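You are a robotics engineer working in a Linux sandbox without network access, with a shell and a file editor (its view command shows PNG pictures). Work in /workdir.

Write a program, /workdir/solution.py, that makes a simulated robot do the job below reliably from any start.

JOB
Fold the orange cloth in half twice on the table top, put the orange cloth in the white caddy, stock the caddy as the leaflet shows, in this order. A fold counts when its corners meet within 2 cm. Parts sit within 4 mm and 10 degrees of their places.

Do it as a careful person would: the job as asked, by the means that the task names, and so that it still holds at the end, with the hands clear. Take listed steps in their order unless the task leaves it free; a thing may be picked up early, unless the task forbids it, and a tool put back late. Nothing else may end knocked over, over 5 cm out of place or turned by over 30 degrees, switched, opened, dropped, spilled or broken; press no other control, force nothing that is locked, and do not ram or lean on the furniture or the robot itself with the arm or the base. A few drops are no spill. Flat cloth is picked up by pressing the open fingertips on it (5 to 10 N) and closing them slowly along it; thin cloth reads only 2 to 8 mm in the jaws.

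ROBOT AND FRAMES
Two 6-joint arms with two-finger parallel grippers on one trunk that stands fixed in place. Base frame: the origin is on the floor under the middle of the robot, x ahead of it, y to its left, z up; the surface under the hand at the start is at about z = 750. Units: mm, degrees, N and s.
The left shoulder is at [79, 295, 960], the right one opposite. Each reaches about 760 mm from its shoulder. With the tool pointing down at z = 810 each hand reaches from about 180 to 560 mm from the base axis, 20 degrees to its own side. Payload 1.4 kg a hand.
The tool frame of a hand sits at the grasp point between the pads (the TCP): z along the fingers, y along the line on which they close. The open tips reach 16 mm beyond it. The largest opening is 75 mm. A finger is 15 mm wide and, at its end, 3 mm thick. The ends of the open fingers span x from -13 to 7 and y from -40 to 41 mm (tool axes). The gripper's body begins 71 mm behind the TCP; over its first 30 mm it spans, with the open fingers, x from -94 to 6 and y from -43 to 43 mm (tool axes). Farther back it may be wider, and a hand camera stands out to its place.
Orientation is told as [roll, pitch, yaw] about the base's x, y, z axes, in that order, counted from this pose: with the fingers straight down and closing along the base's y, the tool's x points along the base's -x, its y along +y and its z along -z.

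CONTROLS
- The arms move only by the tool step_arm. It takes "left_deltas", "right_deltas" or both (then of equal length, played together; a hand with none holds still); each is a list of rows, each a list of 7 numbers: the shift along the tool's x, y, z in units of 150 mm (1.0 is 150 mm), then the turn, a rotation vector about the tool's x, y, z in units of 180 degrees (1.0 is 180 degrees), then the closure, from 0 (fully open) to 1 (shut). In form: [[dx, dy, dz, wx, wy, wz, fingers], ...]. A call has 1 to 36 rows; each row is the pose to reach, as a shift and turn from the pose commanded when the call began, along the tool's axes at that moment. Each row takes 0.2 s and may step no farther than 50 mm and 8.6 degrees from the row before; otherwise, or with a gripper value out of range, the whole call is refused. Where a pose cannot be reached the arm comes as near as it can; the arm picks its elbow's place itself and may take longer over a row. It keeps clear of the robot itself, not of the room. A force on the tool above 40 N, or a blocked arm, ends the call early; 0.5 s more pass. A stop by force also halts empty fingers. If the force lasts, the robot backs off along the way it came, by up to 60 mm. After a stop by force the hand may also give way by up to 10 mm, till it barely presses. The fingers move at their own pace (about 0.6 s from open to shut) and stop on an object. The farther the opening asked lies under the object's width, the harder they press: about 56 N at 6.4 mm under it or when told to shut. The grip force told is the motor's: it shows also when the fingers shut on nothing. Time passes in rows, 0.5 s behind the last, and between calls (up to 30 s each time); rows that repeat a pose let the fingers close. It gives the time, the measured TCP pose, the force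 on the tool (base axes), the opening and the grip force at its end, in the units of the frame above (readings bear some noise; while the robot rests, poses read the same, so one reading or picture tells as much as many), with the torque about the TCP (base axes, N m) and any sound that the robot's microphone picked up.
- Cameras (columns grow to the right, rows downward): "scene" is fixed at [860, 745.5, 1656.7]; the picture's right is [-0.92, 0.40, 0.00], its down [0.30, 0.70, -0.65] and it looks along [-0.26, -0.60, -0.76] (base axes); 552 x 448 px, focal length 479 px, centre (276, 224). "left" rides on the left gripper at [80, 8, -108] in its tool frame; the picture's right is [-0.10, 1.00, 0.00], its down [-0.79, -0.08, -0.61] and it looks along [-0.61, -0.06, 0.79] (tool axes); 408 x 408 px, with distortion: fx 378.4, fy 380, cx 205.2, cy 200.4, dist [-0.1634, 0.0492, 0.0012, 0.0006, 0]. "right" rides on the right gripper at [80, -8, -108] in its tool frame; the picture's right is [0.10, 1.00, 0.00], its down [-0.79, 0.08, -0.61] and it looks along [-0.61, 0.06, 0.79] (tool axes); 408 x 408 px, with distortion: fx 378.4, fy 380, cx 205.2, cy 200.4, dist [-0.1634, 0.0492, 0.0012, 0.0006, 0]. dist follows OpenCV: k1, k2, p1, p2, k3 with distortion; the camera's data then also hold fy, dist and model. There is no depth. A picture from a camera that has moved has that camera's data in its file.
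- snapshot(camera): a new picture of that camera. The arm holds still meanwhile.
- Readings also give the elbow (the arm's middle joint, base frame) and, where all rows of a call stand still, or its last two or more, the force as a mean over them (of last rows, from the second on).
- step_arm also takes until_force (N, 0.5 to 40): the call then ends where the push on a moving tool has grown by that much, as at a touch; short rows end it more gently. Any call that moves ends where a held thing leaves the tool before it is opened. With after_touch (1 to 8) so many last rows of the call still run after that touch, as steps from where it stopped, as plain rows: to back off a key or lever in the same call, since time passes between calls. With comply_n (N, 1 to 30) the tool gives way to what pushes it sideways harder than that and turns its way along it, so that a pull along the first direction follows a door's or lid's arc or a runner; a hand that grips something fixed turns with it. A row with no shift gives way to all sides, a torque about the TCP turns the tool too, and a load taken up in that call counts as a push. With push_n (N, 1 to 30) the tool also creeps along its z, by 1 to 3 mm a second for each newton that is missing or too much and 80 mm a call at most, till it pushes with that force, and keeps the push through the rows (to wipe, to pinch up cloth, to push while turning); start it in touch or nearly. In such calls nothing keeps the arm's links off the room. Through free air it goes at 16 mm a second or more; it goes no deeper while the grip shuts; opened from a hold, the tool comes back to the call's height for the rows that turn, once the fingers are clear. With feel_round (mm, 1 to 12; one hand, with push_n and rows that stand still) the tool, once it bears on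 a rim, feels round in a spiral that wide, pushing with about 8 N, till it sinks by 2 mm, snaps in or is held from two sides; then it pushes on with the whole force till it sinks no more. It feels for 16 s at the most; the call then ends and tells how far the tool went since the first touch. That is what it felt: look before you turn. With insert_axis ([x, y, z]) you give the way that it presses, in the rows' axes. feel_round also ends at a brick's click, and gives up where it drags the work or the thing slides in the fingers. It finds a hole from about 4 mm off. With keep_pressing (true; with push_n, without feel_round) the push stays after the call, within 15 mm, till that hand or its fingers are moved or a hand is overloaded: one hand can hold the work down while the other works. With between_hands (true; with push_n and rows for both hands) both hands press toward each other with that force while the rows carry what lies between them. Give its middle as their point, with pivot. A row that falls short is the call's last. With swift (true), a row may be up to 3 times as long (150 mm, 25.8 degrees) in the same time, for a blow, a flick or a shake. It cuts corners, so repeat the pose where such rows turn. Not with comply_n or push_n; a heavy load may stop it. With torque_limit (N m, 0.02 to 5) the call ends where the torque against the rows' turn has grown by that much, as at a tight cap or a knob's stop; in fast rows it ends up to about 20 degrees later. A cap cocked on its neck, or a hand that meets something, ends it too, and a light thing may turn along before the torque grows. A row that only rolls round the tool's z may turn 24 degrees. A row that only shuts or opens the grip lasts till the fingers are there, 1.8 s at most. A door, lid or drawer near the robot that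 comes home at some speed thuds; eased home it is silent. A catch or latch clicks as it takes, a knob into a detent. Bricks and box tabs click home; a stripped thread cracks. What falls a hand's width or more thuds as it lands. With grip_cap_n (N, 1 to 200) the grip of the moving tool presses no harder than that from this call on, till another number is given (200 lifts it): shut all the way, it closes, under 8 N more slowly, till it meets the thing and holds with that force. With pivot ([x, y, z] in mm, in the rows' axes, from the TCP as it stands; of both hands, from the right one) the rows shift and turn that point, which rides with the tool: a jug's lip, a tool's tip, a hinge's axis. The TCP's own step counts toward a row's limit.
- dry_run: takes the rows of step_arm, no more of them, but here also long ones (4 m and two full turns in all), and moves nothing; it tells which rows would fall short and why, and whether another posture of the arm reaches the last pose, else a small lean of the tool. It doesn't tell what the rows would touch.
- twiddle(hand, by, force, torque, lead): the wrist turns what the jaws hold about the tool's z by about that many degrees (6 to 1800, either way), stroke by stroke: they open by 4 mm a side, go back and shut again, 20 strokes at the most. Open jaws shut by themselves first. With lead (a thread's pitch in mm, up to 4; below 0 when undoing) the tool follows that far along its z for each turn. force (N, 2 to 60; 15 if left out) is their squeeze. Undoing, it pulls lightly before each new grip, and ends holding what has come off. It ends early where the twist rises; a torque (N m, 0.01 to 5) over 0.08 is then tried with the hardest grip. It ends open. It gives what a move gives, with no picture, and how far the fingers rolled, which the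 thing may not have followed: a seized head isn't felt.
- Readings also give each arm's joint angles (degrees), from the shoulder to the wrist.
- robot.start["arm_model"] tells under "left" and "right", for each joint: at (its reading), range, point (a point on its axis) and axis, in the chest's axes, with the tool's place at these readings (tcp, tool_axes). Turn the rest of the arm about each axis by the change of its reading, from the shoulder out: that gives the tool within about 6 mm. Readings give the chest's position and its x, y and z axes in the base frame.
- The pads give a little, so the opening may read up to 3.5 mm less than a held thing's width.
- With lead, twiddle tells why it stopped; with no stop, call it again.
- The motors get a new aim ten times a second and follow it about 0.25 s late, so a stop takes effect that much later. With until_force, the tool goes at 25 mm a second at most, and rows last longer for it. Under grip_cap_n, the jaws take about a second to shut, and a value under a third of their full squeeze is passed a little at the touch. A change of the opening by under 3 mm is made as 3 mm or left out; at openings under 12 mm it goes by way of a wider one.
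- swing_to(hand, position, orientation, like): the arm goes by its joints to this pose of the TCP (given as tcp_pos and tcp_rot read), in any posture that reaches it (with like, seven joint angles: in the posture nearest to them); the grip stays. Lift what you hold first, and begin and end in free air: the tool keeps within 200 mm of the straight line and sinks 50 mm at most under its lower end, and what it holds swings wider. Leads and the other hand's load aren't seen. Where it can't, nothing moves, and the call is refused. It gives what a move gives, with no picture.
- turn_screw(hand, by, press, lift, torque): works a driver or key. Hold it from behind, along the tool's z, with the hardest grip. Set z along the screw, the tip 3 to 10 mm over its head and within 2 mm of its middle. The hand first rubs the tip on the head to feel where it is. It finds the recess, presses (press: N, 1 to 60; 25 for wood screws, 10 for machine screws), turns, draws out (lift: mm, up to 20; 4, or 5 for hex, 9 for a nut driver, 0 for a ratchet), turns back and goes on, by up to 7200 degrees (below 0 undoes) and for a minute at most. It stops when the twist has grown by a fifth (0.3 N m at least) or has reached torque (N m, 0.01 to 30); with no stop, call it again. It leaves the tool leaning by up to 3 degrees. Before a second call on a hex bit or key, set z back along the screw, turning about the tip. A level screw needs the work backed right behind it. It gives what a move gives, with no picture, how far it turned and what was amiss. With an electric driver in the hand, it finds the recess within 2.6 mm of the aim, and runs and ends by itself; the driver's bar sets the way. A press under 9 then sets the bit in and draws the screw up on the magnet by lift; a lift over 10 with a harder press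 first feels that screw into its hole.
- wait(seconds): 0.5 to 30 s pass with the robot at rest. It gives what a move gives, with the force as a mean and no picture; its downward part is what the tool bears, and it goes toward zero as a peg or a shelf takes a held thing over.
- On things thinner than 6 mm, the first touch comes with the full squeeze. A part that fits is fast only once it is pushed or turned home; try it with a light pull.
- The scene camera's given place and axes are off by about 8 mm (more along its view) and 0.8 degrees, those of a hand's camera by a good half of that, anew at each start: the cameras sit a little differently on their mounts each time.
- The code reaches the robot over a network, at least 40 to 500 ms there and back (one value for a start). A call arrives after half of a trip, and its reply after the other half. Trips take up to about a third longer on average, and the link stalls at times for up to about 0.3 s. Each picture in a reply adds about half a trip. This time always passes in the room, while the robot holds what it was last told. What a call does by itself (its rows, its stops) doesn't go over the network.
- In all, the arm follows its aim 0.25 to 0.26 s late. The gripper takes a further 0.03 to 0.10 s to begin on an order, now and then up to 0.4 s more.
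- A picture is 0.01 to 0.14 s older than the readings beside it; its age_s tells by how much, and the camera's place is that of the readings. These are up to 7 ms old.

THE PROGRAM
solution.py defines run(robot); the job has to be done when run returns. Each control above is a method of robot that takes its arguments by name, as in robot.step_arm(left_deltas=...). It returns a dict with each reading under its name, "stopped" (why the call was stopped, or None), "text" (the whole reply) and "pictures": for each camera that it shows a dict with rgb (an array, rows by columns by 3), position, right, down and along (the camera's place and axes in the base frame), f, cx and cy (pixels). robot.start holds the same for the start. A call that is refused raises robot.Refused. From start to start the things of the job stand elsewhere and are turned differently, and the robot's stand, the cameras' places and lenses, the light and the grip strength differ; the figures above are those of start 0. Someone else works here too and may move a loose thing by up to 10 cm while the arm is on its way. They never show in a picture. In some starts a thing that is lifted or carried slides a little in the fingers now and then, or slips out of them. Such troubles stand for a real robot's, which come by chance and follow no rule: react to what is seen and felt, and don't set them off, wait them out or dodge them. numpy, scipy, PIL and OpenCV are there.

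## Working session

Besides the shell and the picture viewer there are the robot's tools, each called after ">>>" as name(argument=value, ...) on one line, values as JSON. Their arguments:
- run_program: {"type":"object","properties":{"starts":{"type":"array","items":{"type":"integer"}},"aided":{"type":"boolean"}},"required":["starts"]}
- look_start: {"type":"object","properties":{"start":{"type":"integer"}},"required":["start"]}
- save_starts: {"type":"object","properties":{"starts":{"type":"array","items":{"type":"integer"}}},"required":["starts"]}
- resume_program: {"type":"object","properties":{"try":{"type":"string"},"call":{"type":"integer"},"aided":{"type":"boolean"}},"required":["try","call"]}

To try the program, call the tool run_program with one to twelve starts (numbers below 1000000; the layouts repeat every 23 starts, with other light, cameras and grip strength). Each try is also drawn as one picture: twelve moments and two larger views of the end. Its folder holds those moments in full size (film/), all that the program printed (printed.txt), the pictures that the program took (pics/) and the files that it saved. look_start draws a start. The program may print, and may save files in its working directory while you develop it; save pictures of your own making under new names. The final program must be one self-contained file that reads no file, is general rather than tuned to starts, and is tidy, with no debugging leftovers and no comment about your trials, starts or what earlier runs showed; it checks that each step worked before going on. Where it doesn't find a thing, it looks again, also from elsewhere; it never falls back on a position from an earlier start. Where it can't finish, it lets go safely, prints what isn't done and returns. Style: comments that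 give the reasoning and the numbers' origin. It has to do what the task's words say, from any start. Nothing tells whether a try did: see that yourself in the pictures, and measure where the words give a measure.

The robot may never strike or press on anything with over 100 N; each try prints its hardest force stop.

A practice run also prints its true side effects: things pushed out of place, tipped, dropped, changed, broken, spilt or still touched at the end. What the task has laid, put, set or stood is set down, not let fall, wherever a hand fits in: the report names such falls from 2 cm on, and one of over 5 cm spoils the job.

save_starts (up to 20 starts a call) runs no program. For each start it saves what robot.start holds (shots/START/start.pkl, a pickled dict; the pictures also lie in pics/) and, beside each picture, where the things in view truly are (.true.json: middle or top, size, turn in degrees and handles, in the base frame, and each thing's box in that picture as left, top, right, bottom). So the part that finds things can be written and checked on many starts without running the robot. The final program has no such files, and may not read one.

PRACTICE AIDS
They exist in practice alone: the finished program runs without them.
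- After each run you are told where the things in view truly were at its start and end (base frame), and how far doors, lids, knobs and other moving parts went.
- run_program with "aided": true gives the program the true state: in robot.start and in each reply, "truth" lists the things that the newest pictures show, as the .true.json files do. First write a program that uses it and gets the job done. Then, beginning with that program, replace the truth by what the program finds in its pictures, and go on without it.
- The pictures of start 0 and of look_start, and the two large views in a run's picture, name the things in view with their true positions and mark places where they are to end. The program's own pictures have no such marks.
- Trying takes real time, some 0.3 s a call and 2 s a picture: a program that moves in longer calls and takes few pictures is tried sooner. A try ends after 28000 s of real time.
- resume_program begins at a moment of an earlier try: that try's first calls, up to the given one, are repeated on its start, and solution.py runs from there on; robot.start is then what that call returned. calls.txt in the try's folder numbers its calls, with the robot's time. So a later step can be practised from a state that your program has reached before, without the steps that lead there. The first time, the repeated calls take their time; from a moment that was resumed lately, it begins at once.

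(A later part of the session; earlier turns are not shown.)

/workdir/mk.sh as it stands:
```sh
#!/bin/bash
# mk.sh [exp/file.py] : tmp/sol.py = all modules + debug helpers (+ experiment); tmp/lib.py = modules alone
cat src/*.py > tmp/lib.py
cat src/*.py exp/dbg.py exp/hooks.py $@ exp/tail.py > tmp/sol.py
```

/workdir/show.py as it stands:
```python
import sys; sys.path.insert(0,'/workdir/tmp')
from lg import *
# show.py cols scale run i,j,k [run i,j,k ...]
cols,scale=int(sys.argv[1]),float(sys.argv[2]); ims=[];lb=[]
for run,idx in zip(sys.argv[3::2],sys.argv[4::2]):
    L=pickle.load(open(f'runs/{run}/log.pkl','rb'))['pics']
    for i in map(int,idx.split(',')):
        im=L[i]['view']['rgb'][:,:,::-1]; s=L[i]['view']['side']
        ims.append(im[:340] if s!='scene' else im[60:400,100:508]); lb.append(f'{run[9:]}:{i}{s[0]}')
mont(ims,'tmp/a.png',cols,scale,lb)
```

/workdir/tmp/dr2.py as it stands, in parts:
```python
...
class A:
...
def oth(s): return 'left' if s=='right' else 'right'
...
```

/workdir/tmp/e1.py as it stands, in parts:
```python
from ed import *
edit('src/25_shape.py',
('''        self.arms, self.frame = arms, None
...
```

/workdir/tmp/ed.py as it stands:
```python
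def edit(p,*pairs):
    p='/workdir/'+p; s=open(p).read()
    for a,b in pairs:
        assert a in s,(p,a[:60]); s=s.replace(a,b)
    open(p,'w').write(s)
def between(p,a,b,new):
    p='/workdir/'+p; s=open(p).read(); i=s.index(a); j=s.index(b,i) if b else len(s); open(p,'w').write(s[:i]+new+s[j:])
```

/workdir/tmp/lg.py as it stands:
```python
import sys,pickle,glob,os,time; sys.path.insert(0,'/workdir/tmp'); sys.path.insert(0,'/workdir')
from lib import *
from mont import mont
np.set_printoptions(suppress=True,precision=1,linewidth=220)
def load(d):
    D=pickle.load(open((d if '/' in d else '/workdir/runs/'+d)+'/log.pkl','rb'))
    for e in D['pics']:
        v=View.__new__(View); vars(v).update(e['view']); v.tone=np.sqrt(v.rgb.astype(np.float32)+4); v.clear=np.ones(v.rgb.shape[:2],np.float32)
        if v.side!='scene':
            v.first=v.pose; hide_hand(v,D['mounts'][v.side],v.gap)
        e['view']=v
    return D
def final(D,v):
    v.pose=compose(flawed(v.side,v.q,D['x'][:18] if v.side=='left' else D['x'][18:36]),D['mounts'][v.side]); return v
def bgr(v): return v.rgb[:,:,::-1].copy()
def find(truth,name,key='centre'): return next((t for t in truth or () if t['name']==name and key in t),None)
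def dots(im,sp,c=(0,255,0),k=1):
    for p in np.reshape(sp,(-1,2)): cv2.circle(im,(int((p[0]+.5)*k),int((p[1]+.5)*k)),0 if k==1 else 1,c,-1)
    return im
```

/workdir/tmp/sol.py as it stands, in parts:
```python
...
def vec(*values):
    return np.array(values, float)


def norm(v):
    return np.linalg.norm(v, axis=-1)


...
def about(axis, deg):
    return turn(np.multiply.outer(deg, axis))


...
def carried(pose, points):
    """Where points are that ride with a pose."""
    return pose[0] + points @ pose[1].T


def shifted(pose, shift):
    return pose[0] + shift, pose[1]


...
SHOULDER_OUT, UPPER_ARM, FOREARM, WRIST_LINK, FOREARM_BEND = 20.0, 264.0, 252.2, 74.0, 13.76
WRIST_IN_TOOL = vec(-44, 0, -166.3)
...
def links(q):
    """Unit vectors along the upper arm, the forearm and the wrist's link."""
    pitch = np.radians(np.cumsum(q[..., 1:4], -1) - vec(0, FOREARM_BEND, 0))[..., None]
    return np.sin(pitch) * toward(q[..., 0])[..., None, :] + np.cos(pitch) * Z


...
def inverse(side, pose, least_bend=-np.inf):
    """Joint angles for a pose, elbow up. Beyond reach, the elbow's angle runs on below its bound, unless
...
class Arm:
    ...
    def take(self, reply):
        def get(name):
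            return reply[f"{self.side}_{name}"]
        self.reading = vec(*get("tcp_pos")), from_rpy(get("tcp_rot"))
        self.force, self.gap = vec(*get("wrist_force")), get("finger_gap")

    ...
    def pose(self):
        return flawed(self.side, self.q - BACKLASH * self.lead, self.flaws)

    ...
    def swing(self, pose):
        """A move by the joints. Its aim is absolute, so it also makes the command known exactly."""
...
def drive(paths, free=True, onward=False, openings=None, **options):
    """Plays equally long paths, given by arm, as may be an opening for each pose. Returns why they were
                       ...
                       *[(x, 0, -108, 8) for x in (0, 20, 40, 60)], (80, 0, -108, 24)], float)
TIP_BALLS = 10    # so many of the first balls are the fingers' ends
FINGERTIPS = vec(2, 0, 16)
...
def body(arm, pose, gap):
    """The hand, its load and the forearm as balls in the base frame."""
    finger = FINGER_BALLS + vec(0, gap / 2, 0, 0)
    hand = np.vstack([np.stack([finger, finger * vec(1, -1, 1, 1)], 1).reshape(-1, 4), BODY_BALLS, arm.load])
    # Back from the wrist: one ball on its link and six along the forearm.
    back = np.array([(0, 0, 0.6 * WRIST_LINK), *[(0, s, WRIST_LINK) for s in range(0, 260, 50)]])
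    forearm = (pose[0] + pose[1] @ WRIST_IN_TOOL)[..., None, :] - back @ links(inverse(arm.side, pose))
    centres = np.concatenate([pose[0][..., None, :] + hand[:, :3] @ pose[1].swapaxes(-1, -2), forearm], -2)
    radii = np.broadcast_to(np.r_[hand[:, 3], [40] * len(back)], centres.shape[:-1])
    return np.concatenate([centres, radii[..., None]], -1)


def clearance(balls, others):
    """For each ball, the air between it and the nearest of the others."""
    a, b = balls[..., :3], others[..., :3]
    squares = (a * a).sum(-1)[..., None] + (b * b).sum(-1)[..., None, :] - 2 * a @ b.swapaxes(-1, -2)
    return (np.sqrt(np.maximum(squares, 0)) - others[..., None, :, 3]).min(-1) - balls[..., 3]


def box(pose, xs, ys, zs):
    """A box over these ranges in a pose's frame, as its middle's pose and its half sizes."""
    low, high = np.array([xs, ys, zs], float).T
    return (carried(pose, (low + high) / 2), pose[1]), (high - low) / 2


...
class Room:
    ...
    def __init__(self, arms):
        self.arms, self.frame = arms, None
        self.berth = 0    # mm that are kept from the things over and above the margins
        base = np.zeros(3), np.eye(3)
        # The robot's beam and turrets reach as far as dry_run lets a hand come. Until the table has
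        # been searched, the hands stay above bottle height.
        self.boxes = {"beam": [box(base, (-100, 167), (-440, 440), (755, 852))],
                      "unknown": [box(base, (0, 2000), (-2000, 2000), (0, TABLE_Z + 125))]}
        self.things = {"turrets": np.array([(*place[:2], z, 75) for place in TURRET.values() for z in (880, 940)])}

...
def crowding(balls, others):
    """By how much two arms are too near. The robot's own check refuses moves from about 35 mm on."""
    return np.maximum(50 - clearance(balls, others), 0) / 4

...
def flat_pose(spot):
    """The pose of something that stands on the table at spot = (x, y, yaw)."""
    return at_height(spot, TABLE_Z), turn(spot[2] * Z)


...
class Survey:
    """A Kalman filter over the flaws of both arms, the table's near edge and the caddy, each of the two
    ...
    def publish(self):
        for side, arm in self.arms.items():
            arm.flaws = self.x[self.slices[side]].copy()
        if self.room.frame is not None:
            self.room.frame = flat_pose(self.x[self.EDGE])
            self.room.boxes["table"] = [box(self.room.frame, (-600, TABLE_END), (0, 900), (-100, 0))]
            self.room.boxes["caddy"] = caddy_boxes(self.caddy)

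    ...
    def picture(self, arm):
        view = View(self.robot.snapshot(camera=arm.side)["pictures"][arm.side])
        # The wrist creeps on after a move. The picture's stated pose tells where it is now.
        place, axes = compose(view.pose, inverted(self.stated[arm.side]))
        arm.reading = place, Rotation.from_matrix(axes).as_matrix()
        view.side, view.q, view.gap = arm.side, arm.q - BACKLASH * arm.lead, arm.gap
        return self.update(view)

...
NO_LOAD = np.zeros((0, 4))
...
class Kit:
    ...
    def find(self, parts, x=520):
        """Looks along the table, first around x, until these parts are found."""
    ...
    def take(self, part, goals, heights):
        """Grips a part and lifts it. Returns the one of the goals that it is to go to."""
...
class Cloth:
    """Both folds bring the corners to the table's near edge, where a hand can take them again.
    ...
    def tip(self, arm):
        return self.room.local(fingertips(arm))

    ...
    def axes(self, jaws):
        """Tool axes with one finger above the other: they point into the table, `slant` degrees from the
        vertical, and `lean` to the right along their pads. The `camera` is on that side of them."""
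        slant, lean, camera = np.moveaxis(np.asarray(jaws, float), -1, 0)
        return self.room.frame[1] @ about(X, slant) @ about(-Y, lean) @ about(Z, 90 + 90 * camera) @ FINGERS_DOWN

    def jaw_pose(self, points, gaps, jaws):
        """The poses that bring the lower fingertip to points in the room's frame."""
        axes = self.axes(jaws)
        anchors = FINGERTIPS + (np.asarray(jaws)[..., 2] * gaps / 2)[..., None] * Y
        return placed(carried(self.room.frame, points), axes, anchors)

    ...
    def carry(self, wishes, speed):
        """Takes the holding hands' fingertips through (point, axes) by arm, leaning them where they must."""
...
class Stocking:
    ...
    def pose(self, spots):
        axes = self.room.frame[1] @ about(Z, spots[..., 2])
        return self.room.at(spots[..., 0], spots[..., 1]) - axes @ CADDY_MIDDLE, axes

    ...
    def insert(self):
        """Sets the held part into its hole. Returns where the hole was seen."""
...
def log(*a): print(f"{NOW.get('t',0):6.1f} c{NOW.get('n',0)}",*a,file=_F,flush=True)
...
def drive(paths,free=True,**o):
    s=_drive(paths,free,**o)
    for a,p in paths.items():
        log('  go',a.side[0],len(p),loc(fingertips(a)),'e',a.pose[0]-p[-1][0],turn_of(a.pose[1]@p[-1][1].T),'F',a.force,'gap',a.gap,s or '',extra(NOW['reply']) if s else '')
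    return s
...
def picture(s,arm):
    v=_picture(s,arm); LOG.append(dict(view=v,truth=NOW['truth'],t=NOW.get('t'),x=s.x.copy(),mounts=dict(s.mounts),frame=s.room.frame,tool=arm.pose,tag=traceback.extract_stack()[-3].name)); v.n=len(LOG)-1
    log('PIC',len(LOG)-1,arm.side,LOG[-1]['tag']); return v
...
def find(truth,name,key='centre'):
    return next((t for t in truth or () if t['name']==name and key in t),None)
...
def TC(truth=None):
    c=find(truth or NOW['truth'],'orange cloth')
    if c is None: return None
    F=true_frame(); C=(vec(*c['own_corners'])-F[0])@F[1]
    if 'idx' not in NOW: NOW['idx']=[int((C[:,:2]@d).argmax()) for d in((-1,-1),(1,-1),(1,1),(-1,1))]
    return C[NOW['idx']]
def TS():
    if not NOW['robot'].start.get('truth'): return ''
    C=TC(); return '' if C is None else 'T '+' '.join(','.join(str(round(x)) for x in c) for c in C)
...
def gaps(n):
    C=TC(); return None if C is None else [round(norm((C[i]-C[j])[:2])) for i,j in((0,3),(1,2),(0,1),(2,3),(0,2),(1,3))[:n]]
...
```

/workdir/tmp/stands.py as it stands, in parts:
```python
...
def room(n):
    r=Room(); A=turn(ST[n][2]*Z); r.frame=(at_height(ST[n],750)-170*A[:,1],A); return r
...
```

```bash
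cd /workdir/tmp; python - <<'E'
from ed import *
edit('src/25_shape.py',
('''    # Back from the wrist: one ball on its link and six along the forearm.
    back = np.array([(0, 0, 0.6 * WRIST_LINK), *[(0, s, WRIST_LINK) for s in range(0, 260, 50)]])
    forearm = (pose[0] + pose[1] @ WRIST_IN_TOOL)[..., None, :] - back @ links(inverse(arm.side, pose))
    centres = np.concatenate([pose[0][..., None, :] + hand[:, :3] @ pose[1].swapaxes(-1, -2), forearm], -2)
    radii = np.broadcast_to(np.r_[hand[:, 3], [40] * len(back)], centres.shape[:-1])
''','''    q = inverse(arm.side, pose)
    ways = np.concatenate([links(q), links(q + vec(0, 0, 0, 90, 0, 0))[..., 2:, :]], -2)
    forearm = (pose[0] + pose[1] @ WRIST_IN_TOOL)[..., None, :] - ARM_BALLS[:, :4] @ ways
    centres = np.concatenate([pose[0][..., None, :] + hand[:, :3] @ pose[1].swapaxes(-1, -2), forearm], -2)
    radii = np.broadcast_to(np.r_[hand[:, 3], ARM_BALLS[:, 4]], centres.shape[:-1])
'''),
('''TIP_BALLS = 10 ''','''# Behind the wrist, as far as dry_run keeps the other arm off: its motor, its link, the forearm and the elbow.
# Rows give the way back along upper arm, forearm and link, the way across the link, and the radius.
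ARM_BALLS = np.array([(0, 0, 0, 70, 34), (0, 0, 0.6 * WRIST_LINK, 0, 48),
                      *[(0, s, WRIST_LINK, 0, 40 if s < 250 else 75) for s in range(0, 260, 50)]])
TIP_BALLS = 10 '''),
('box(base, (-100, 167), (-440, 440), (755, 852))','box(base, (-100, 173), (-440, 440), (755, 858))'),
('''refuses moves from about 35 mm on."""
    return np.maximum(50 - clearance(balls, others), 0) / 4''','''refuses moves from about 15 mm on, and goes
    by the motors' readings."""
    return np.maximum(40 - clearance(balls, others), 0) / 3'''))
E
cd ..; ./mk.sh; cat > tmp/t.py <<'E'
import sys; sys.path.insert(0,'/workdir/tmp')
from dr2 import *
G=[clearance(body(A(s),p,75),body(A(oth(s)),po,75)).min() for s,ga,go,p,po in ARM]; print(np.percentile(G,(0,1,5,25,50,75,95,99,100)))
E
python tmp/t.py
cat > exp/r1.py <<'E'
import json
def restore(robot,run,pic):
    E=pickle.load(open(f'/workdir/runs/{run}/log.pkl','rb')); e=E['pics'][pic]
    class R0: start=pickle.load(open(f'/workdir/shots/{int(run.split("start")[1])%23}/start.pkl','rb'))
    S=Survey(R0); S.robot=robot
    for a in S.arms.values(): a.robot=robot; a.take(robot.start); a.command=a.reading; a.opening=0 if a.gap<15 else 75
    robot.start['pictures']=R0.start['pictures']
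    S.x,S.cov,S.mounts=e['x'].copy(),E['cov'],e['mounts']; S.room.frame=e['frame']; S.publish(); del S.room.boxes['unknown']
    c=next(c for c in (find(t,'white caddy','top') for t in [E['start']]+[x['truth'] for x in E['pics']]) if c)
    f=flat_pose(vec(*c['top'][:2],c['yaw'])); NOW['F']=carried(f,-170*Y),f[1]; TC(E['start']); NOW['truth']=e['truth']; robot.start['truth']=e['truth']
    class K: survey=S; room=S.room; arms=list(S.arms.values()); balls=staticmethod(lambda:np.zeros((0,4)))
    return S,Cloth(K)
def pop():
    Q=json.load(open('/workdir/tmp/q.json')); q=Q.pop(0); json.dump(Q,open('/workdir/tmp/q.json','w')); return q
def tr(C,arm,rows,jaws,speed=45):
    rows=np.array(rows,float); spans=np.maximum(np.maximum(norm(np.diff(rows[:,:3],axis=0)),abs(np.diff(rows[:,3]))/3),abs(np.diff(rows[:,4]))*1.3)
    marks=np.r_[0,np.cumsum(np.ceil(spans/(.2*speed)))]; where=np.r_[1:marks[-1]+1,marks[-1]]
    R=np.stack([np.interp(where,marks,c) for c in rows.T],1); J=np.c_[R[:,4],np.tile(jaws[1:],(len(R),1))]
    return drive({arm:list(zip(*C.jaw_pose(R[:,:3],R[:,3],J)))},False,openings={arm:np.interp(where-1,marks,rows[:,3])})
def run(robot):
    q=pop(); S,C=restore(robot,q['run'],q['pic']); C.layers=2; arm=S.arms[q['arm']]; jaws=vec(*q['jaws']); arm.load=vec((*FINGERTIPS,3))
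    arm.swing(shifted(arm.pose,3*Z)); C.hooks[arm]=vec(22,-14)
    T=TC(); lie=T[[0,3],:2].mean(0)+C.tip(arm)[:2]*0
    def show(tag): S.picture(arm); print(tag,TS(),'|',end=' ')
    dy=q.get('dy',0)
    C.carry([{arm:(np.r_[lie+(22,14+dy+a),12+b],C.axes(jaws))} for a,b in((4,22),(2,6))],45); t=C.tip(arm); print(q['v'],t.round(),end=' '); show('laid')
    arm.load=NO_LOAD; s=jaws[0]; g=arm.gap
    for k,rows in enumerate(eval(q['rows'])):
        rows=np.array(rows,float)+np.r_[t,0,0]; tr(C,arm,rows,jaws,q.get('speed',45)); show(f's{k}')
    print(gaps(6))
E
./mk.sh exp/r1.py; cp tmp/sol.py solution.py
grep -E "PIC .* rim_below" runs/029_start{2395,2399,2409,2410,2413}/log.txt | awk -F: '{a[$1]=$2} END{for(k in a)print k,a[k]}'
cat > tmp/q.py <<'E'
import json,sys
ST={2395:(31,'left',(70,-1,1)),2399:(30,'left',(70,9,1)),2409:(29,'right',(40,11,1)),2410:(43,'left',(65,-9,1)),2413:(29,'left',(40,9,1))}
V=dict(
tilt="[[(0,0,0,g,s),(0,0,0,50,s)],[(0,0,0,50,s),(0,-4,0,70,(s+22)/2),(0,-9,0,75,22)],[(0,-9,0,75,22),(0,-30,4,75,22),(0,-40,45,75,22)]]",
side="[[(0,0,0,g,s),(0,0,0,40,s)],[(0,0,0,40,s),(-45,0,0,40,s),(-50,-20,40,40,s)]]",
)
def put(*L):
    json.dump([dict(dict(run=f'029_start{s}',pic=ST[s][0],arm=ST[s][1],jaws=ST[s][2],v=v,rows=V[v]),**k) for s,v,k in L],open('/workdir/tmp/q.json','w'))
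E
cd tmp; python -c "
from q import *
put((2395,'tilt',{}),(2395,'side',{}))"
```

```text
[-32. -25. -18. -10.  -4.   0.   7.  12.  17.]
```

```bash
cd /workdir; for s in 2395 2399 2409 2410 2413; do grep -E "PIC .*(rim_below|g$)" runs/029_start$s/log.txt | tail -40 | grep rim_below | tail -2; grep -E "rim_below" runs/029_start$s/log.txt | tail -1 | cut -c1-50;  grep -B1 -A0 "see_edge" runs/029_start$s/log.txt >/dev/null; done; grep -E " c103 " runs/029_start2395/log.txt | cut -c1-100
```

```text
 208.4 c103 ## rim_below 414 T 132,-15,8 161,0,87 
 193.1 c91 ## rim_below 421 T 138,-17,10 158,22,83
 165.1 c85 ## rim_below 85 T 121,-7,9 161,19,88 14
 288.3 c150 ## rim_below 401 T 147,-11,8 173,0,88 
 214.2 c94 ## rim_below 340 T 113,-3,9 167,13,88 1
 208.4 c103 PIC 31 left g
 208.4 c103 see_edge True 0.02s
 208.4 c103 ## rim_below 414 T 132,-15,8 161,0,87 150,7,77 134,-16,0 0.0s
 208.4 c103 corner (-1,) [132.9 -16.7]
```

```bash
cd /workdir; for x in 2399:91 2409:85 2410:150 2413:94; do grep -E " c${x#*:} PIC" runs/029_start${x%:*}/log.txt; done
```

```text
 193.1 c91 PIC 30 left g
 165.1 c85 PIC 29 right g
 288.3 c150 PIC 43 left g
 214.2 c94 PIC 29 left g
```

>>> resume_program(try="runs/029_start2395", call=103, aided=true)

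```text
start 2395: the program ran to its end; ended at 221 s after 9 calls; force stops 0; side effects: none; picture: runs/031_start2395/film.png
truly, at the start (base frame, mm): orange cloth middle [499.0, -54.0, 754.0], its own corners [[489.0, 120.0, 754.0], [325.0, -67.0, 753.0], [520.0, -217.0, 753.0], [659.0, -52.0, 753.0]], 98% lying open; white caddy top [723.0, 139.0, 754.0], turned -135.0 degrees; sealed blue spray middle [354.0, -176.0, 814.0], turned -60.0 degrees; small refill bottle middle [260.0, -170.0, 800.0], turned -151.0 degrees; small water bottle middle [335.0, -119.0, 800.0], turned 18.0 degrees; orange funnel middle [386.0, -241.0, 787.0], turned -60.0 degrees; neck brush middle [329.0, -274.0, 812.0], turned -60.0 degrees; kit board middle [330.0, -199.0, 769.0], turned -150.0 degrees; wiping cloth middle [429.0, -414.0, 760.0], its own corners [[439.0, -360.0, 753.0], [548.0, -390.0, 753.0], [480.0, -458.0, 760.0], [297.0, -405.0, 767.0]], 65% lying open; sponge middle [580.0, -240.0, 766.0]; small funnel middle [665.0, -148.0, 784.0], turned -45.0 degrees; black spray button middle [740.0, -243.0, 863.0], slid to -0.0 (shut 0.0, open 6.0); label middle [635.0, -404.0, 751.0], turned -45.0 degrees; sprayer middle [740.0, -243.0, 806.0], turned -5.0 degrees; label middle [659.0, -380.0, 751.0], turned -45.0 degrees; spray bottle middle [740.0, -243.0, 798.0], turned -5.0 degrees
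truly, at the end (base frame, mm): orange cloth middle [482.0, 98.0, 762.0], its own corners [[498.0, 176.0, 755.0], [478.0, 184.0, 754.0], [480.0, 174.0, 764.0], [496.0, 177.0, 748.0]], 28% lying open; white caddy top [723.0, 139.0, 754.0], turned -135.0 degrees; sealed blue spray middle [354.0, -176.0, 814.0], turned -60.0 degrees; small refill bottle middle [260.0, -170.0, 800.0], turned -151.0 degrees; small water bottle middle [335.0, -119.0, 800.0], turned 18.0 degrees; orange funnel middle [386.0, -241.0, 787.0], turned -60.0 degrees; neck brush middle [329.0, -274.0, 812.0], turned -60.0 degrees; white caddy middle [743.0, 120.0, 768.0], turned -135.0 degrees; wiping cloth middle [429.0, -414.0, 760.0], its own corners [[439.0, -360.0, 753.0], [548.0, -390.0, 753.0], [480.0, -458.0, 760.0], [297.0, -405.0, 767.0]], 65% lying open; kit board middle [330.0, -199.0, 769.0], turned -150.0 degrees; small funnel middle [665.0, -148.0, 784.0], turned -45.0 degrees; bottle carton lid middle [569.0, -598.0, 878.0], turned to -0.0 degrees (shut 0.0, open 150.0); sponge middle [580.0, -240.0, 766.0]; bottle carton middle [576.0, -590.0, 814.0], turned -45.0 degrees
truly, parts that move: black spray button slides from 0 (shut) to 6 (open) mm: -0 at the start, -0 to -0 on the way, -0 at the end; bottle carton lid turns from 0 (shut) to 150 (open) degrees: -0 at the start, -0 to -0 on the way, -0 at the end; white spray button slides from 0 (shut) to 6 (open) mm: -0 at the start, -0 to -0 on the way, -0 at the end
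tilt [156.   2.  18.] laid T 133,-14,10 143,-17,31 132,-5,28 134,-16,0 | s0 T 133,-17,8 151,-24,53 148,-10,56 134,-17,-1 | s1 T 132,-16,8 168,-17,62 170,-12,61 134,-17,-1 | s2 T 133,-15,5 141,-35,4 147,-27,14 134,-17,-2 | [2, 10, 22, 16, 18, 19]
```

```bash
ls /workdir/runs | tail -2
```

```text
030_start69
031_start2395
```

```bash
cd /workdir; python show.py 4 1 031_start2395 0,1,2,3; cat runs/031_start2395/log.txt | cut -c1-200
```

```text
 213.8 c2   go l 18 [156.    2.3  18.2] e [ 0.4 -1.8  0.2] [ 0.1  0.1 -0.1] F [-1.5 -1.   1.4] gap 4.4  
 213.8 c3 PIC 0 left run
 215.2 c4   go l 3 [158.8   9.6  40.8] e [-2.9 -1.1 -0.8] [ 0.1  0.4 -0. ] F [ 0.6  1.4 -0.7] gap 27.4  
 215.2 c5 PIC 1 left run
 217.9 c6   go l 9 [156.   30.9  34.1] e [ 1.8 -2.   1.8] [-0.3 -0.6  0.2] F [-2.5  1.2 -0.3] gap 72.5  
 217.9 c7 PIC 2 left run
 220.5 c8   go l 9 [158.1  -5.2  74.4] e [-3.   0.1 -2.8] [ 0.2  0.6 -0.1] F [ 0.2 -0.3 -1.2] gap 72.5  
 220.5 c9 PIC 3 left run
```

View /workdir/tmp/a.png

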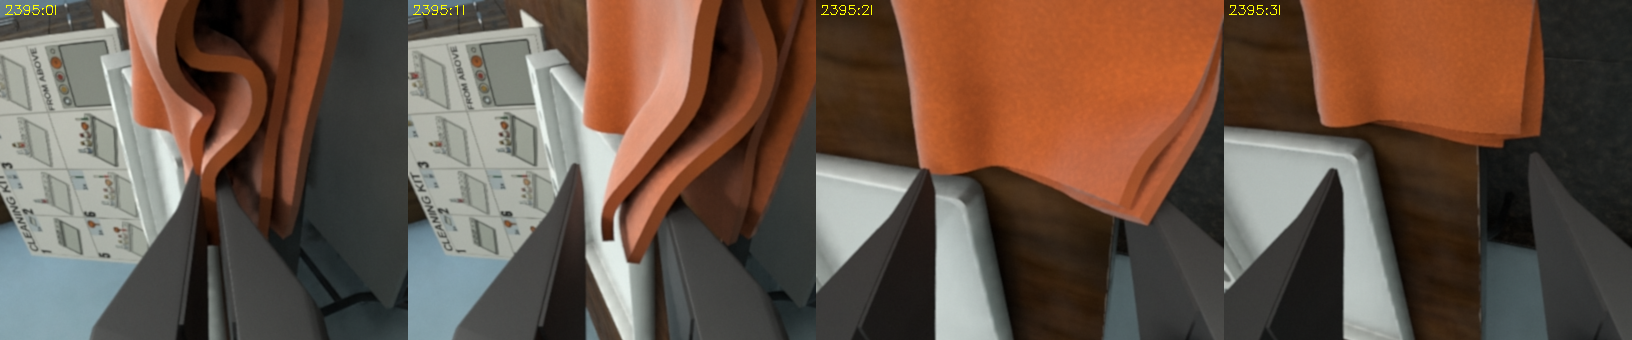

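```bash
cd /workdir; python - <<'E'
import re
s=open('exp/r1.py').read()
s=s.replace("dy=q.get('dy',0)","dy=q.get('dy',0); dx=q.get('dx',0); dz=q.get('dz',0)").replace("lie+(22,14+dy+a),12+b]","lie+(22+dx,14+dy+a),12+b+dz]").replace("print(q['v'],t.round()","print(q['v'],dx,dy,dz,jaws,t.round()")
open('exp/r1.py','w').write(s)
s=open('tmp/q.py').read()
s=s.replace("V=dict(","V=dict(\nplain='[[(0,0,0,g,s),(0,-4,2,g+20,s),(0,-16,3,g+48,s),(0,-38,5,g+48,s),(0,-52,50,g+48,s)]]',")
open('tmp/q.py','w').write(s)
E
./mk.sh exp/r1.py; cp tmp/sol.py solution.py; cd tmp; python -c "
from q import *
put((2395,'plain',dict(dy=20)),(2395,'plain',dict(dy=20,dx=-15)),(2395,'plain',dict(dy=40,dx=-5)),(2395,'side',{}))"
```

```text
(no output)
```

>>> resume_program(try="runs/029_start2395", call=103, aided=true)

```text
start 2395: the program ran to its end; ended at 218 s after 5 calls; force stops 0; side effects: none; picture: runs/032_start2395/film.png
truly, at the start (base frame, mm): orange cloth middle [499.0, -54.0, 754.0], its own corners [[489.0, 120.0, 754.0], [325.0, -67.0, 753.0], [520.0, -217.0, 753.0], [659.0, -52.0, 753.0]], 98% lying open; white caddy top [723.0, 139.0, 754.0], turned -135.0 degrees; sealed blue spray middle [354.0, -176.0, 814.0], turned -60.0 degrees; small refill bottle middle [260.0, -170.0, 800.0], turned -151.0 degrees; small water bottle middle [335.0, -119.0, 800.0], turned 18.0 degrees; orange funnel middle [386.0, -241.0, 787.0], turned -60.0 degrees; neck brush middle [329.0, -274.0, 812.0], turned -60.0 degrees; kit board middle [330.0, -199.0, 769.0], turned -150.0 degrees; wiping cloth middle [429.0, -414.0, 760.0], its own corners [[439.0, -360.0, 753.0], [548.0, -390.0, 753.0], [480.0, -458.0, 760.0], [297.0, -405.0, 767.0]], 65%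 lying open; sponge middle [580.0, -240.0, 766.0]; small funnel middle [665.0, -148.0, 784.0], turned -45.0 degrees; black spray button middle [740.0, -243.0, 863.0], slid to -0.0 (shut 0.0, open 6.0); label middle [635.0, -404.0, 751.0], turned -45.0 degrees; sprayer middle [740.0, -243.0, 806.0], turned -5.0 degrees; label middle [659.0, -380.0, 751.0], turned -45.0 degrees; spray bottle middle [740.0, -243.0, 798.0], turned -5.0 degrees
truly, at the end (base frame, mm): orange cloth middle [486.0, 98.0, 762.0], its own corners [[512.0, 175.0, 758.0], [486.0, 182.0, 756.0], [479.0, 175.0, 763.0], [509.0, 176.0, 752.0]], 29% lying open; white caddy top [723.0, 139.0, 754.0], turned -135.0 degrees; sealed blue spray middle [354.0, -176.0, 814.0], turned -60.0 degrees; small refill bottle middle [260.0, -170.0, 800.0], turned -151.0 degrees; small water bottle middle [335.0, -119.0, 800.0], turned 18.0 degrees; orange funnel middle [386.0, -241.0, 787.0], turned -60.0 degrees; neck brush middle [329.0, -274.0, 812.0], turned -60.0 degrees; wiping cloth middle [429.0, -414.0, 760.0], its own corners [[439.0, -360.0, 753.0], [548.0, -390.0, 753.0], [480.0, -458.0, 760.0], [297.0, -405.0, 767.0]], 65% lying open; white caddy middle [743.0, 120.0, 768.0], turned -135.0 degrees; kit board middle [330.0, -199.0, 769.0], turned -150.0 degrees; small funnel middle [665.0, -148.0, 784.0], turned -45.0 degrees; bottle carton lid middle [569.0, -598.0, 878.0], turned to -0.0 degrees (shut 0.0, open 150.0); bottle carton middle [576.0, -590.0, 814.0], turned -45.0 degrees; sponge middle [580.0, -240.0, 766.0]
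truly, parts that move: black spray button slides from 0 (shut) to 6 (open) mm: -0 at the start, -0 to -0 on the way, -0 at the end; bottle carton lid turns from 0 (shut) to 150 (open) degrees: -0 at the start, -0 to -0 on the way, -0 at the end
plain 0 20 0 [70. -1.  1.] [158.  21.  18.] laid T 124,-3,9 144,2,31 133,13,29 125,-6,3 | s0 T 124,-5,8 137,-28,6 147,-28,13 125,-7,2 | [3, 10, 27, 30, 33, 24]
```

```bash
cd /workdir; python - <<'E'
s=open('tmp/q.py').read()
s=s.replace("V=dict(","""V=dict(
push='[[(0,0,0,g,s),(0,-4,2,g+20,s),(0,-16,3,g+48,s),(0,-45,5,g+48,s)],[(0,-45,5,52,s),(10,-50,-10,75,30),(10,-45,-20,75,25),(10,-10,-18,75,25)],[(10,-10,-18,75,25),(10,-45,-18,75,25),(10,-50,40,75,25)]]',
down='[[(0,0,0,g,s),(0,0,0,g+14,s),(0,0,0,g+14,s),(0,-3,-6,g+20,s),(0,-20,-8,g+30,s),(0,-38,-8,g+48,s),(0,-52,50,g+48,s)]]',""")
open('tmp/q.py','w').write(s)
E
cd tmp; python -c "
from q import *
put((2395,'side',{}),(2395,'push',{}),(2395,'plain',dict(dx=-20)))"
```

```text
(no output)
```

>>> resume_program(try="runs/029_start2395", call=103, aided=true)

```text
start 2395: the program ran to its end; ended at 219 s after 7 calls; force stops 0; side effects: none; picture: runs/033_start2395/film.png
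truly, at the start (base frame, mm): orange cloth middle [499.0, -54.0, 754.0], its own corners [[489.0, 120.0, 754.0], [325.0, -67.0, 753.0], [520.0, -217.0, 753.0], [659.0, -52.0, 753.0]], 98% lying open; white caddy top [723.0, 139.0, 754.0], turned -135.0 degrees; sealed blue spray middle [354.0, -176.0, 814.0], turned -60.0 degrees; small refill bottle middle [260.0, -170.0, 800.0], turned -151.0 degrees; small water bottle middle [335.0, -119.0, 800.0], turned 18.0 degrees; orange funnel middle [386.0, -241.0, 787.0], turned -60.0 degrees; neck brush middle [329.0, -274.0, 812.0], turned -60.0 degrees; kit board middle [330.0, -199.0, 769.0], turned -150.0 degrees; wiping cloth middle [429.0, -414.0, 760.0], its own corners [[439.0, -360.0, 753.0], [548.0, -390.0, 753.0], [480.0, -458.0, 760.0], [297.0, -405.0, 767.0]], 65% lying open; sponge middle [580.0, -240.0, 766.0]; small funnel middle [665.0, -148.0, 784.0], turned -45.0 degrees; black spray button middle [740.0, -243.0, 863.0], slid to -0.0 (shut 0.0, open 6.0); label middle [635.0, -404.0, 751.0], turned -45.0 degrees; sprayer middle [740.0, -243.0, 806.0], turned -5.0 degrees; label middle [659.0, -380.0, 751.0], turned -45.0 degrees; spray bottle middle [740.0, -243.0, 798.0], turned -5.0 degrees
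truly, at the end (base frame, mm): orange cloth middle [483.0, 97.0, 762.0], its own corners [[499.0, 176.0, 756.0], [481.0, 183.0, 756.0], [486.0, 173.0, 766.0], [497.0, 176.0, 749.0]], 27% lying open; white caddy top [723.0, 139.0, 754.0], turned -135.0 degrees; sealed blue spray middle [354.0, -176.0, 814.0], turned -60.0 degrees; small refill bottle middle [260.0, -170.0, 800.0], turned -151.0 degrees; small water bottle middle [335.0, -119.0, 800.0], turned 18.0 degrees; orange funnel middle [386.0, -241.0, 787.0], turned -60.0 degrees; neck brush middle [329.0, -274.0, 812.0], turned -60.0 degrees; white caddy middle [743.0, 120.0, 768.0], turned -135.0 degrees; wiping cloth middle [429.0, -414.0, 760.0], its own corners [[439.0, -360.0, 753.0], [548.0, -390.0, 753.0], [480.0, -458.0, 760.0], [297.0, -405.0, 767.0]], 65% lying open; kit board middle [330.0, -199.0, 769.0], turned -150.0 degrees; small funnel middle [665.0, -148.0, 784.0], turned -45.0 degrees; bottle carton lid middle [569.0, -598.0, 878.0], turned to -0.0 degrees (shut 0.0, open 150.0); bottle carton middle [576.0, -590.0, 814.0], turned -45.0 degrees; sponge middle [580.0, -240.0, 766.0]
truly, parts that move: black spray button slides from 0 (shut) to 6 (open) mm: -0 at the start, -0 to -0 on the way, -0 at the end; bottle carton lid turns from 0 (shut) to 150 (open) degrees: -0 at the start, -0 to -0 on the way, -0 at the end
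side 0 0 0 [70. -1.  1.] [156.   2.  18.] laid T 133,-14,10 143,-17,31 132,-5,28 134,-16,0 | s0 T 132,-15,8 148,-24,48 142,-7,50 134,-16,0 | s1 T 132,-15,6 140,-32,6 144,-22,16 134,-16,-1 | [2, 11, 19, 11, 13, 17]
```

>>> resume_program(try="runs/029_start2395", call=103, aided=true)

```text
start 2395: the program ran to its end; ended at 223 s after 9 calls; force stops 0; side effects: none; picture: runs/034_start2395/film.png
truly, at the start (base frame, mm): orange cloth middle [499.0, -54.0, 754.0], its own corners [[489.0, 120.0, 754.0], [325.0, -67.0, 753.0], [520.0, -217.0, 753.0], [659.0, -52.0, 753.0]], 98% lying open; white caddy top [723.0, 139.0, 754.0], turned -135.0 degrees; sealed blue spray middle [354.0, -176.0, 814.0], turned -60.0 degrees; small refill bottle middle [260.0, -170.0, 800.0], turned -151.0 degrees; small water bottle middle [335.0, -119.0, 800.0], turned 18.0 degrees; orange funnel middle [386.0, -241.0, 787.0], turned -60.0 degrees; neck brush middle [329.0, -274.0, 812.0], turned -60.0 degrees; kit board middle [330.0, -199.0, 769.0], turned -150.0 degrees; wiping cloth middle [429.0, -414.0, 760.0], its own corners [[439.0, -360.0, 753.0], [548.0, -390.0, 753.0], [480.0, -458.0, 760.0], [297.0, -405.0, 767.0]], 65% lying open; sponge middle [580.0, -240.0, 766.0]; small funnel middle [665.0, -148.0, 784.0], turned -45.0 degrees; black spray button middle [740.0, -243.0, 863.0], slid to -0.0 (shut 0.0, open 6.0); label middle [635.0, -404.0, 751.0], turned -45.0 degrees; sprayer middle [740.0, -243.0, 806.0], turned -5.0 degrees; label middle [659.0, -380.0, 751.0], turned -45.0 degrees; spray bottle middle [740.0, -243.0, 798.0], turned -5.0 degrees
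truly, at the end (base frame, mm): orange cloth middle [478.0, 99.0, 760.0], its own corners [[488.0, 178.0, 748.0], [459.0, 179.0, 753.0], [472.0, 173.0, 760.0], [487.0, 176.0, 739.0]], 28% lying open; white caddy top [723.0, 139.0, 754.0], turned -135.0 degrees; sealed blue spray middle [354.0, -176.0, 814.0], turned -60.0 degrees; small refill bottle middle [260.0, -170.0, 800.0], turned -151.0 degrees; small water bottle middle [335.0, -119.0, 800.0], turned 18.0 degrees; orange funnel middle [386.0, -241.0, 787.0], turned -60.0 degrees; neck brush middle [329.0, -274.0, 812.0], turned -60.0 degrees; wiping cloth middle [429.0, -414.0, 760.0], its own corners [[439.0, -360.0, 753.0], [548.0, -390.0, 753.0], [480.0, -458.0, 760.0], [297.0, -405.0, 767.0]], 65% lying open; white caddy middle [743.0, 120.0, 768.0], turned -135.0 degrees; kit board middle [330.0, -199.0, 769.0], turned -150.0 degrees; small funnel middle [665.0, -148.0, 784.0], turned -45.0 degrees; bottle carton lid middle [569.0, -598.0, 878.0], turned to -0.0 degrees (shut 0.0, open 150.0); sponge middle [580.0, -240.0, 766.0]; bottle carton middle [576.0, -590.0, 814.0], turned -45.0 degrees
truly, parts that move: black spray button slides from 0 (shut) to 6 (open) mm: -0 at the start, -0 to -0 on the way, -0 at the end; bottle carton lid turns from 0 (shut) to 150 (open) degrees: -0 at the start, -0 to -0 on the way, -0 at the end
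push 0 0 0 [70. -1.  1.] [156.   2.  19.] laid T 133,-14,10 143,-17,31 132,-5,29 134,-16,0 | s0 T 136,-23,2 157,-45,32 149,-30,33 139,-24,-6 | s1 T 136,-13,-3 169,-17,17 153,-12,15 139,-9,-12 | s2 T 139,-24,-2 158,-45,3 153,-32,10 141,-23,-11 | [2, 14, 29, 15, 17, 28]
```

>>> resume_program(try="runs/029_start2395", call=103, aided=true)

```text
start 2395: the program ran to its end; ended at 218 s after 5 calls; force stops 0; side effects: none; picture: runs/035_start2395/film.png
truly, at the start (base frame, mm): orange cloth middle [499.0, -54.0, 754.0], its own corners [[489.0, 120.0, 754.0], [325.0, -67.0, 753.0], [520.0, -217.0, 753.0], [659.0, -52.0, 753.0]], 98% lying open; white caddy top [723.0, 139.0, 754.0], turned -135.0 degrees; sealed blue spray middle [354.0, -176.0, 814.0], turned -60.0 degrees; small refill bottle middle [260.0, -170.0, 800.0], turned -151.0 degrees; small water bottle middle [335.0, -119.0, 800.0], turned 18.0 degrees; orange funnel middle [386.0, -241.0, 787.0], turned -60.0 degrees; neck brush middle [329.0, -274.0, 812.0], turned -60.0 degrees; kit board middle [330.0, -199.0, 769.0], turned -150.0 degrees; wiping cloth middle [429.0, -414.0, 760.0], its own corners [[439.0, -360.0, 753.0], [548.0, -390.0, 753.0], [480.0, -458.0, 760.0], [297.0, -405.0, 767.0]], 65% lying open; sponge middle [580.0, -240.0, 766.0]; small funnel middle [665.0, -148.0, 784.0], turned -45.0 degrees; black spray button middle [740.0, -243.0, 863.0], slid to -0.0 (shut 0.0, open 6.0); label middle [635.0, -404.0, 751.0], turned -45.0 degrees; sprayer middle [740.0, -243.0, 806.0], turned -5.0 degrees; label middle [659.0, -380.0, 751.0], turned -45.0 degrees; spray bottle middle [740.0, -243.0, 798.0], turned -5.0 degrees
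truly, at the end (base frame, mm): orange cloth middle [492.0, 104.0, 764.0], its own corners [[501.0, 178.0, 756.0], [496.0, 192.0, 758.0], [506.0, 185.0, 767.0], [499.0, 178.0, 749.0]], 27% lying open; white caddy top [723.0, 139.0, 754.0], turned -135.0 degrees; sealed blue spray middle [354.0, -176.0, 814.0], turned -60.0 degrees; small refill bottle middle [260.0, -170.0, 800.0], turned -151.0 degrees; small water bottle middle [335.0, -119.0, 800.0], turned 18.0 degrees; orange funnel middle [386.0, -241.0, 787.0], turned -60.0 degrees; neck brush middle [329.0, -274.0, 812.0], turned -60.0 degrees; wiping cloth middle [429.0, -414.0, 760.0], its own corners [[439.0, -360.0, 753.0], [548.0, -390.0, 753.0], [480.0, -458.0, 760.0], [297.0, -405.0, 767.0]], 65% lying open; white caddy middle [743.0, 120.0, 768.0], turned -135.0 degrees; kit board middle [330.0, -199.0, 769.0], turned -150.0 degrees; bottle carton lid middle [569.0, -598.0, 878.0], turned to -0.0 degrees (shut 0.0, open 150.0); small funnel middle [665.0, -148.0, 784.0], turned -45.0 degrees; bottle carton middle [576.0, -590.0, 814.0], turned -45.0 degrees
truly, parts that move: black spray button slides from 0 (shut) to 6 (open) mm: -0 at the start, -0 to -0 on the way, -0 at the end; bottle carton lid turns from 0 (shut) to 150 (open) degrees: -0 at the start, -0 to -0 on the way, -0 at the end
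plain -20 0 0 [70. -1.  1.] [137.   1.  15.] laid T 126,-10,9 124,-19,28 112,-7,26 127,-11,1 | s0 T 129,-15,6 123,-28,8 121,-16,17 131,-16,-1 | [2, 12, 15, 10, 9, 14]
```

```bash
cd /workdir; python show.py 4 1 029_start2395 31 029_start2399 29,30 029_start2410 43 029_start2409 28,29 029_start2413 28,29
```

```text
(no output)
```

View /workdir/tmp/a.png

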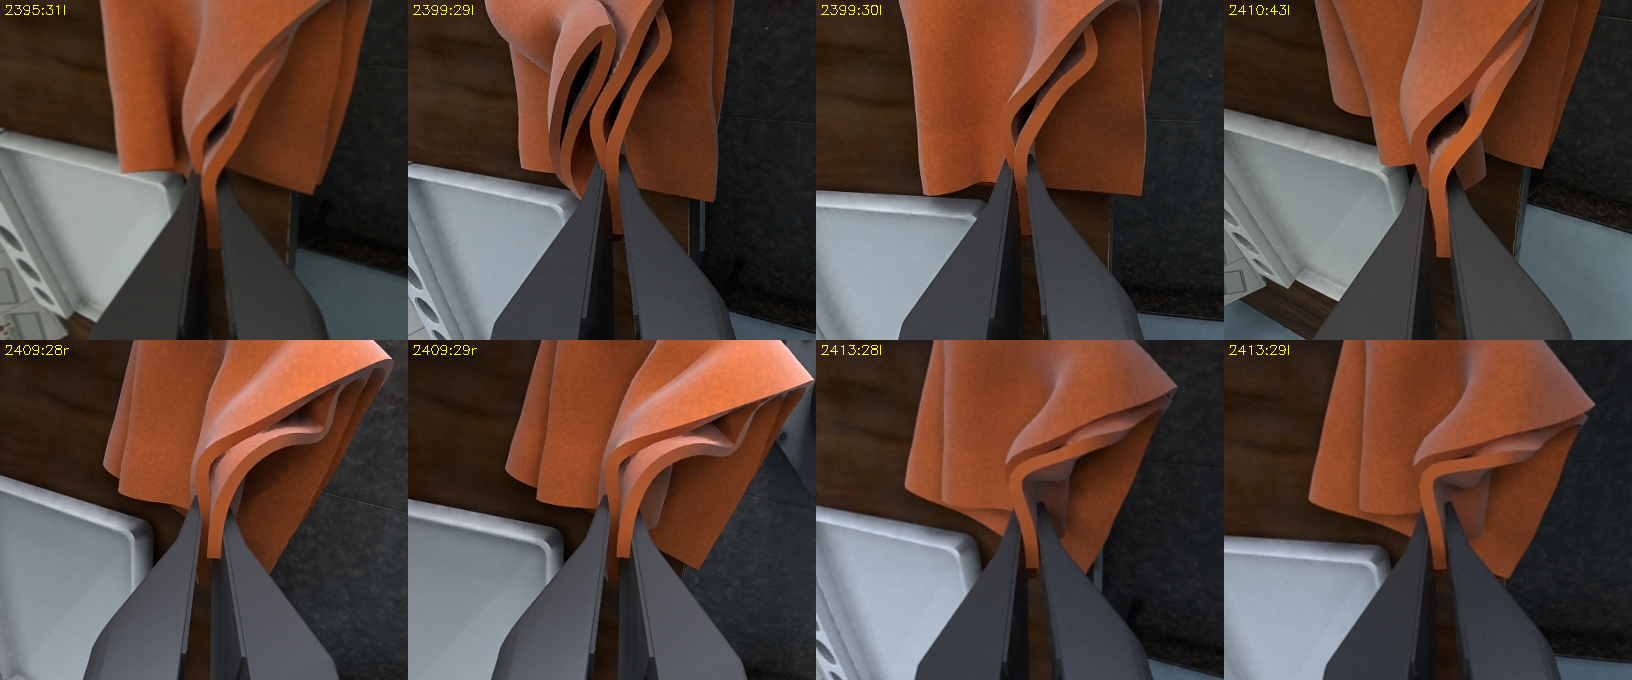

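```bash
cd /workdir; for s in 2395 2399 2409 2410 2413; do echo == $s; awk '/## lay/{n++} n>=2&&/STATE|## scoop|## measure|## drag|contrive/{print}' runs/029_start$s/log.txt | cut -c1-200 | sed 's/array//g' | tail -11; done; for s in 2395 2399 2409; do grep -E "STATE|## measure" runs/029_start$s/log.txt | tail -5 | grep -oE "STATE .* [0-9]+ T" | awk '{printf "%s ", $(NF-1)}'; echo; done
```

```text
== 2395
 222.7 c111 ## measure [142.9 -33.5 265.5 -23.6] T 132,-15,6 142,-34,4 144,-24,15 134,-16,-1 0.1s
 233.9 c118 ## drag [200.7  15.9] [204.2  29.9] 0.2s
 236.5 c120 ## measure [147.6 -24.6 270.  -12.7] T 137,-8,8 148,-29,8 151,-17,18 139,-10,2 0.1s
 252.4 c132 ## drag [205.4  15.8] [208.8  20.3] 0.2s
 255.1 c134 ## measure [141.7 -25.  263.1  -5.1] T 141,-5,8 153,-26,10 157,-15,18 144,-7,3 0.1s
 268.1 c140 ## scoop True [('l', -1, ([ 50., -20.,   1.]), 8.7, ([206.3,   2.3,   9.7]), ([-44.8, -14.6]))]
 268.1 c141 STATE scooped 41 T 142,-6,10 152,-26,21 158,-19,27 145,-9,4
 271.2 c142   contrive {'l': (([-18., 193., 138.]), ([5., 0., 0.]), 0.0)}
 278.7 c145 STATE laid [(([-16.1, 157.6,  25.7]), ([-44.8, -14.6]), ([ 45., -20.,   1.]))] 42 T -77,151,23 -69,133,37 -64,140,42 -74,154,16
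 282.1 c147 STATE free 43 T -78,150,20 -71,130,21 -64,134,30 -75,154,13
 285.0 c149 STATE in T -78,150,20 -71,130,21 -64,134,30 -75,154,13
== 2399
 205.8 c97 ## measure [150.7 -34.3 273.2 -22.4] T 139,-28,1 143,-35,3 148,-32,12 134,-20,-3 0.1s
 208.0 c99 ## measure [148.8 -35.  271.4 -25.2] T 139,-28,1 143,-35,3 148,-32,12 134,-20,-3 0.1s
 218.2 c106 ## drag [206.5  15.9] [210.1  31.4] 0.2s
 220.3 c108 ## measure [151.7 -20.6 273.6  -4.2] T 146,-19,7 151,-26,10 156,-22,18 141,-11,2 0.1s
 234.2 c115 ## scoop True [('l', -1, ([ 50., -30.,   1.]), 8.2, ([194.8,   2.8,  12.8]), ([-43.1, -17.3]))]
 234.2 c116 STATE scooped 39 T 142,-15,24 147,-24,35 155,-20,40 143,-12,8
 237.3 c117   contrive {'l': (([  7., 196., 138.]), ([5., 1., 1.]), 0.0)}
 244.4 c120 STATE laid [(([  8.4, 159.3,  26.8]), ([-43.1, -17.3]), ([ 45., -30.,   1.]))] 40 T -43,142,37 -40,135,49 -32,138,53 -44,152,25
 247.9 c122 STATE free 41 T -46,140,12 -42,128,11 -32,127,18 -47,153,11
 250.8 c124 STATE in T -46,140,12 -42,128,11 -32,127,18 -47,153,11
== 2409
 186.1 c96 ## measure [159.6 -60.1 276.6 -22.3] T 120,-10,6 152,-43,-23 146,-37,0 130,-12,-2 0.4s
 203.1 c104 ## measure [162.7 -56.7 282.5 -28.9] T 120,-10,6 152,-43,-23 146,-37,0 130,-12,-2 0.4s
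 213.2 c111 ## drag [209.3  14.5] [222.6  46.5] 0.2s
 220.3 c114 ## measure [171.2 -26.7 291.1   0.5] T 130,15,9 162,-24,-5 159,-16,13 140,10,3 0.2s
 236.1 c122 ## scoop True [('l', -1, ([45., 10., -1.]), 7.3, ([216.6,   0.5,   9.7]), ([-45.5, -17.3]))]
 236.1 c123 STATE scooped 42 T 129,11,9 169,-33,28 164,-22,34 139,6,3
 246.5 c127 STATE laid [(([-15. , 160.2,  23. ]), ([-45.5, -17.3]), ([45., 10., -1.]))] 43 T -107,160,20 -66,126,41 -72,138,43 -93,155,7
 250.1 c129 STATE free 44 T -108,162,18 -72,129,7 -71,133,16 -95,155,7
 252.3 c131 STATE in T -108,162,18 -72,129,7 -71,133,16 -95,155,7
== 2410
 380.8 c211 ## measure [210.6 -27.7 325.3  16.9] T 189,7,9 209,-22,-16 224,-23,-4 186,8,3 0.1s
 391.8 c219 ## drag [258.5  18.9] [267.9  16. ] 0.2s
 397.3 c223 ## measure [207.  -31.2 325.4   2.3] T 197,2,9 219,-27,-16 235,-27,-5 194,2,3 0.2s
 418.9 c231 ## scoop False [('l', -1, ([ 50., -10.,   1.]), 74.5, ([248. ,  -5.2,  45.9]), None)]
 418.9 c232 STATE scooped 67 T 197,0,9 227,-30,-5 241,-29,17 194,1,3
 422.2 c234 ## measure [200.9 -23.5 322.6  -5.7] T 197,0,9 218,-23,-19 238,-27,-7 194,1,3 0.1s
 433.6 c240 ## scoop True [('l', -1, ([ 50., -10.,   1.]), 8.1, ([248.9,   2.5,  11.7]), ([-45.4, -15.7]))]
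 433.6 c241 STATE scooped 70 T 197,-3,8 225,-14,6 240,-13,22 195,-3,3
 444.3 c245 STATE laid [(([-24.6, 157.4,  20.4]), ([-45.4, -15.7]), ([ 45., -10.,   1.]))] 71 T -62,133,7 -46,137,15 -33,140,31 106,118,7
 447.6 c247 STATE free 72 T -62,132,7 -48,105,7 -35,111,13 106,118,7
 450.5 c249 STATE in T -62,132,7 -48,105,7 -35,111,13 106,118,7
== 2413
 229.0 c102 ## measure [120.8 -11.4 235.9 -54.8] T 112,-12,7 150,-38,-41 155,-45,-19 115,-2,3 0.2s
 240.5 c108 ## measure [122.1 -11.2 238.7 -50.3] T 112,-12,7 150,-38,-41 155,-45,-19 115,-2,3 0.3s
 252.0 c116 ## drag [195.3  13.6] [180.4  25.5] 0.2s
    C.put_in(); S.look(C.hands[LEFT],S.caddy_corners(),300); log('STATE in',TS()); print('in',gaps(6),round(NOW['t']))
41 42 43 
39 40 41 
42 43 44 
```

```bash
cd /workdir; python - <<'E'
s=open('exp/r1.py').read()
s=s.replace("    C.carry([{arm:(np.r_[lie+(22+dx,14+dy+a),12+b+dz],C.axes(jaws))} for a,b in((4,22),(2,6))],45);","""    for P in q.get('path',[[(0,4,22,jaws[0],0),(0,2,6,jaws[0],0)]]):
        C.carry([{arm:(np.r_[lie+(22+dx+x,14+dy+y),12+z+dz],C.axes((sl,*jaws[1:]))@about(Z,r))} for x,y,z,sl,r in P],60)
   """)
open('exp/r1.py','w').write(s)
E
./mk.sh exp/r1.py; cp tmp/sol.py solution.py; cd tmp; python -c "
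from q import *
put((2395,'plain',dict(dx=-8,path=[[(45,10,80,60,40),(80,20,95,70,70),(45,35,80,60,40),(15,40,50,40,0)],[(5,25,28,55,0),(0,2,6,70,0)]])),
(2395,'plain',dict(dx=-8,path=[[(45,10,80,60,40),(80,20,95,70,70),(45,50,80,60,40),(15,55,45,40,0)],[(5,30,22,40,0),(0,4,6,40,0)]],jaws=(40,-1,1))))"
```

```text
(no output)
```

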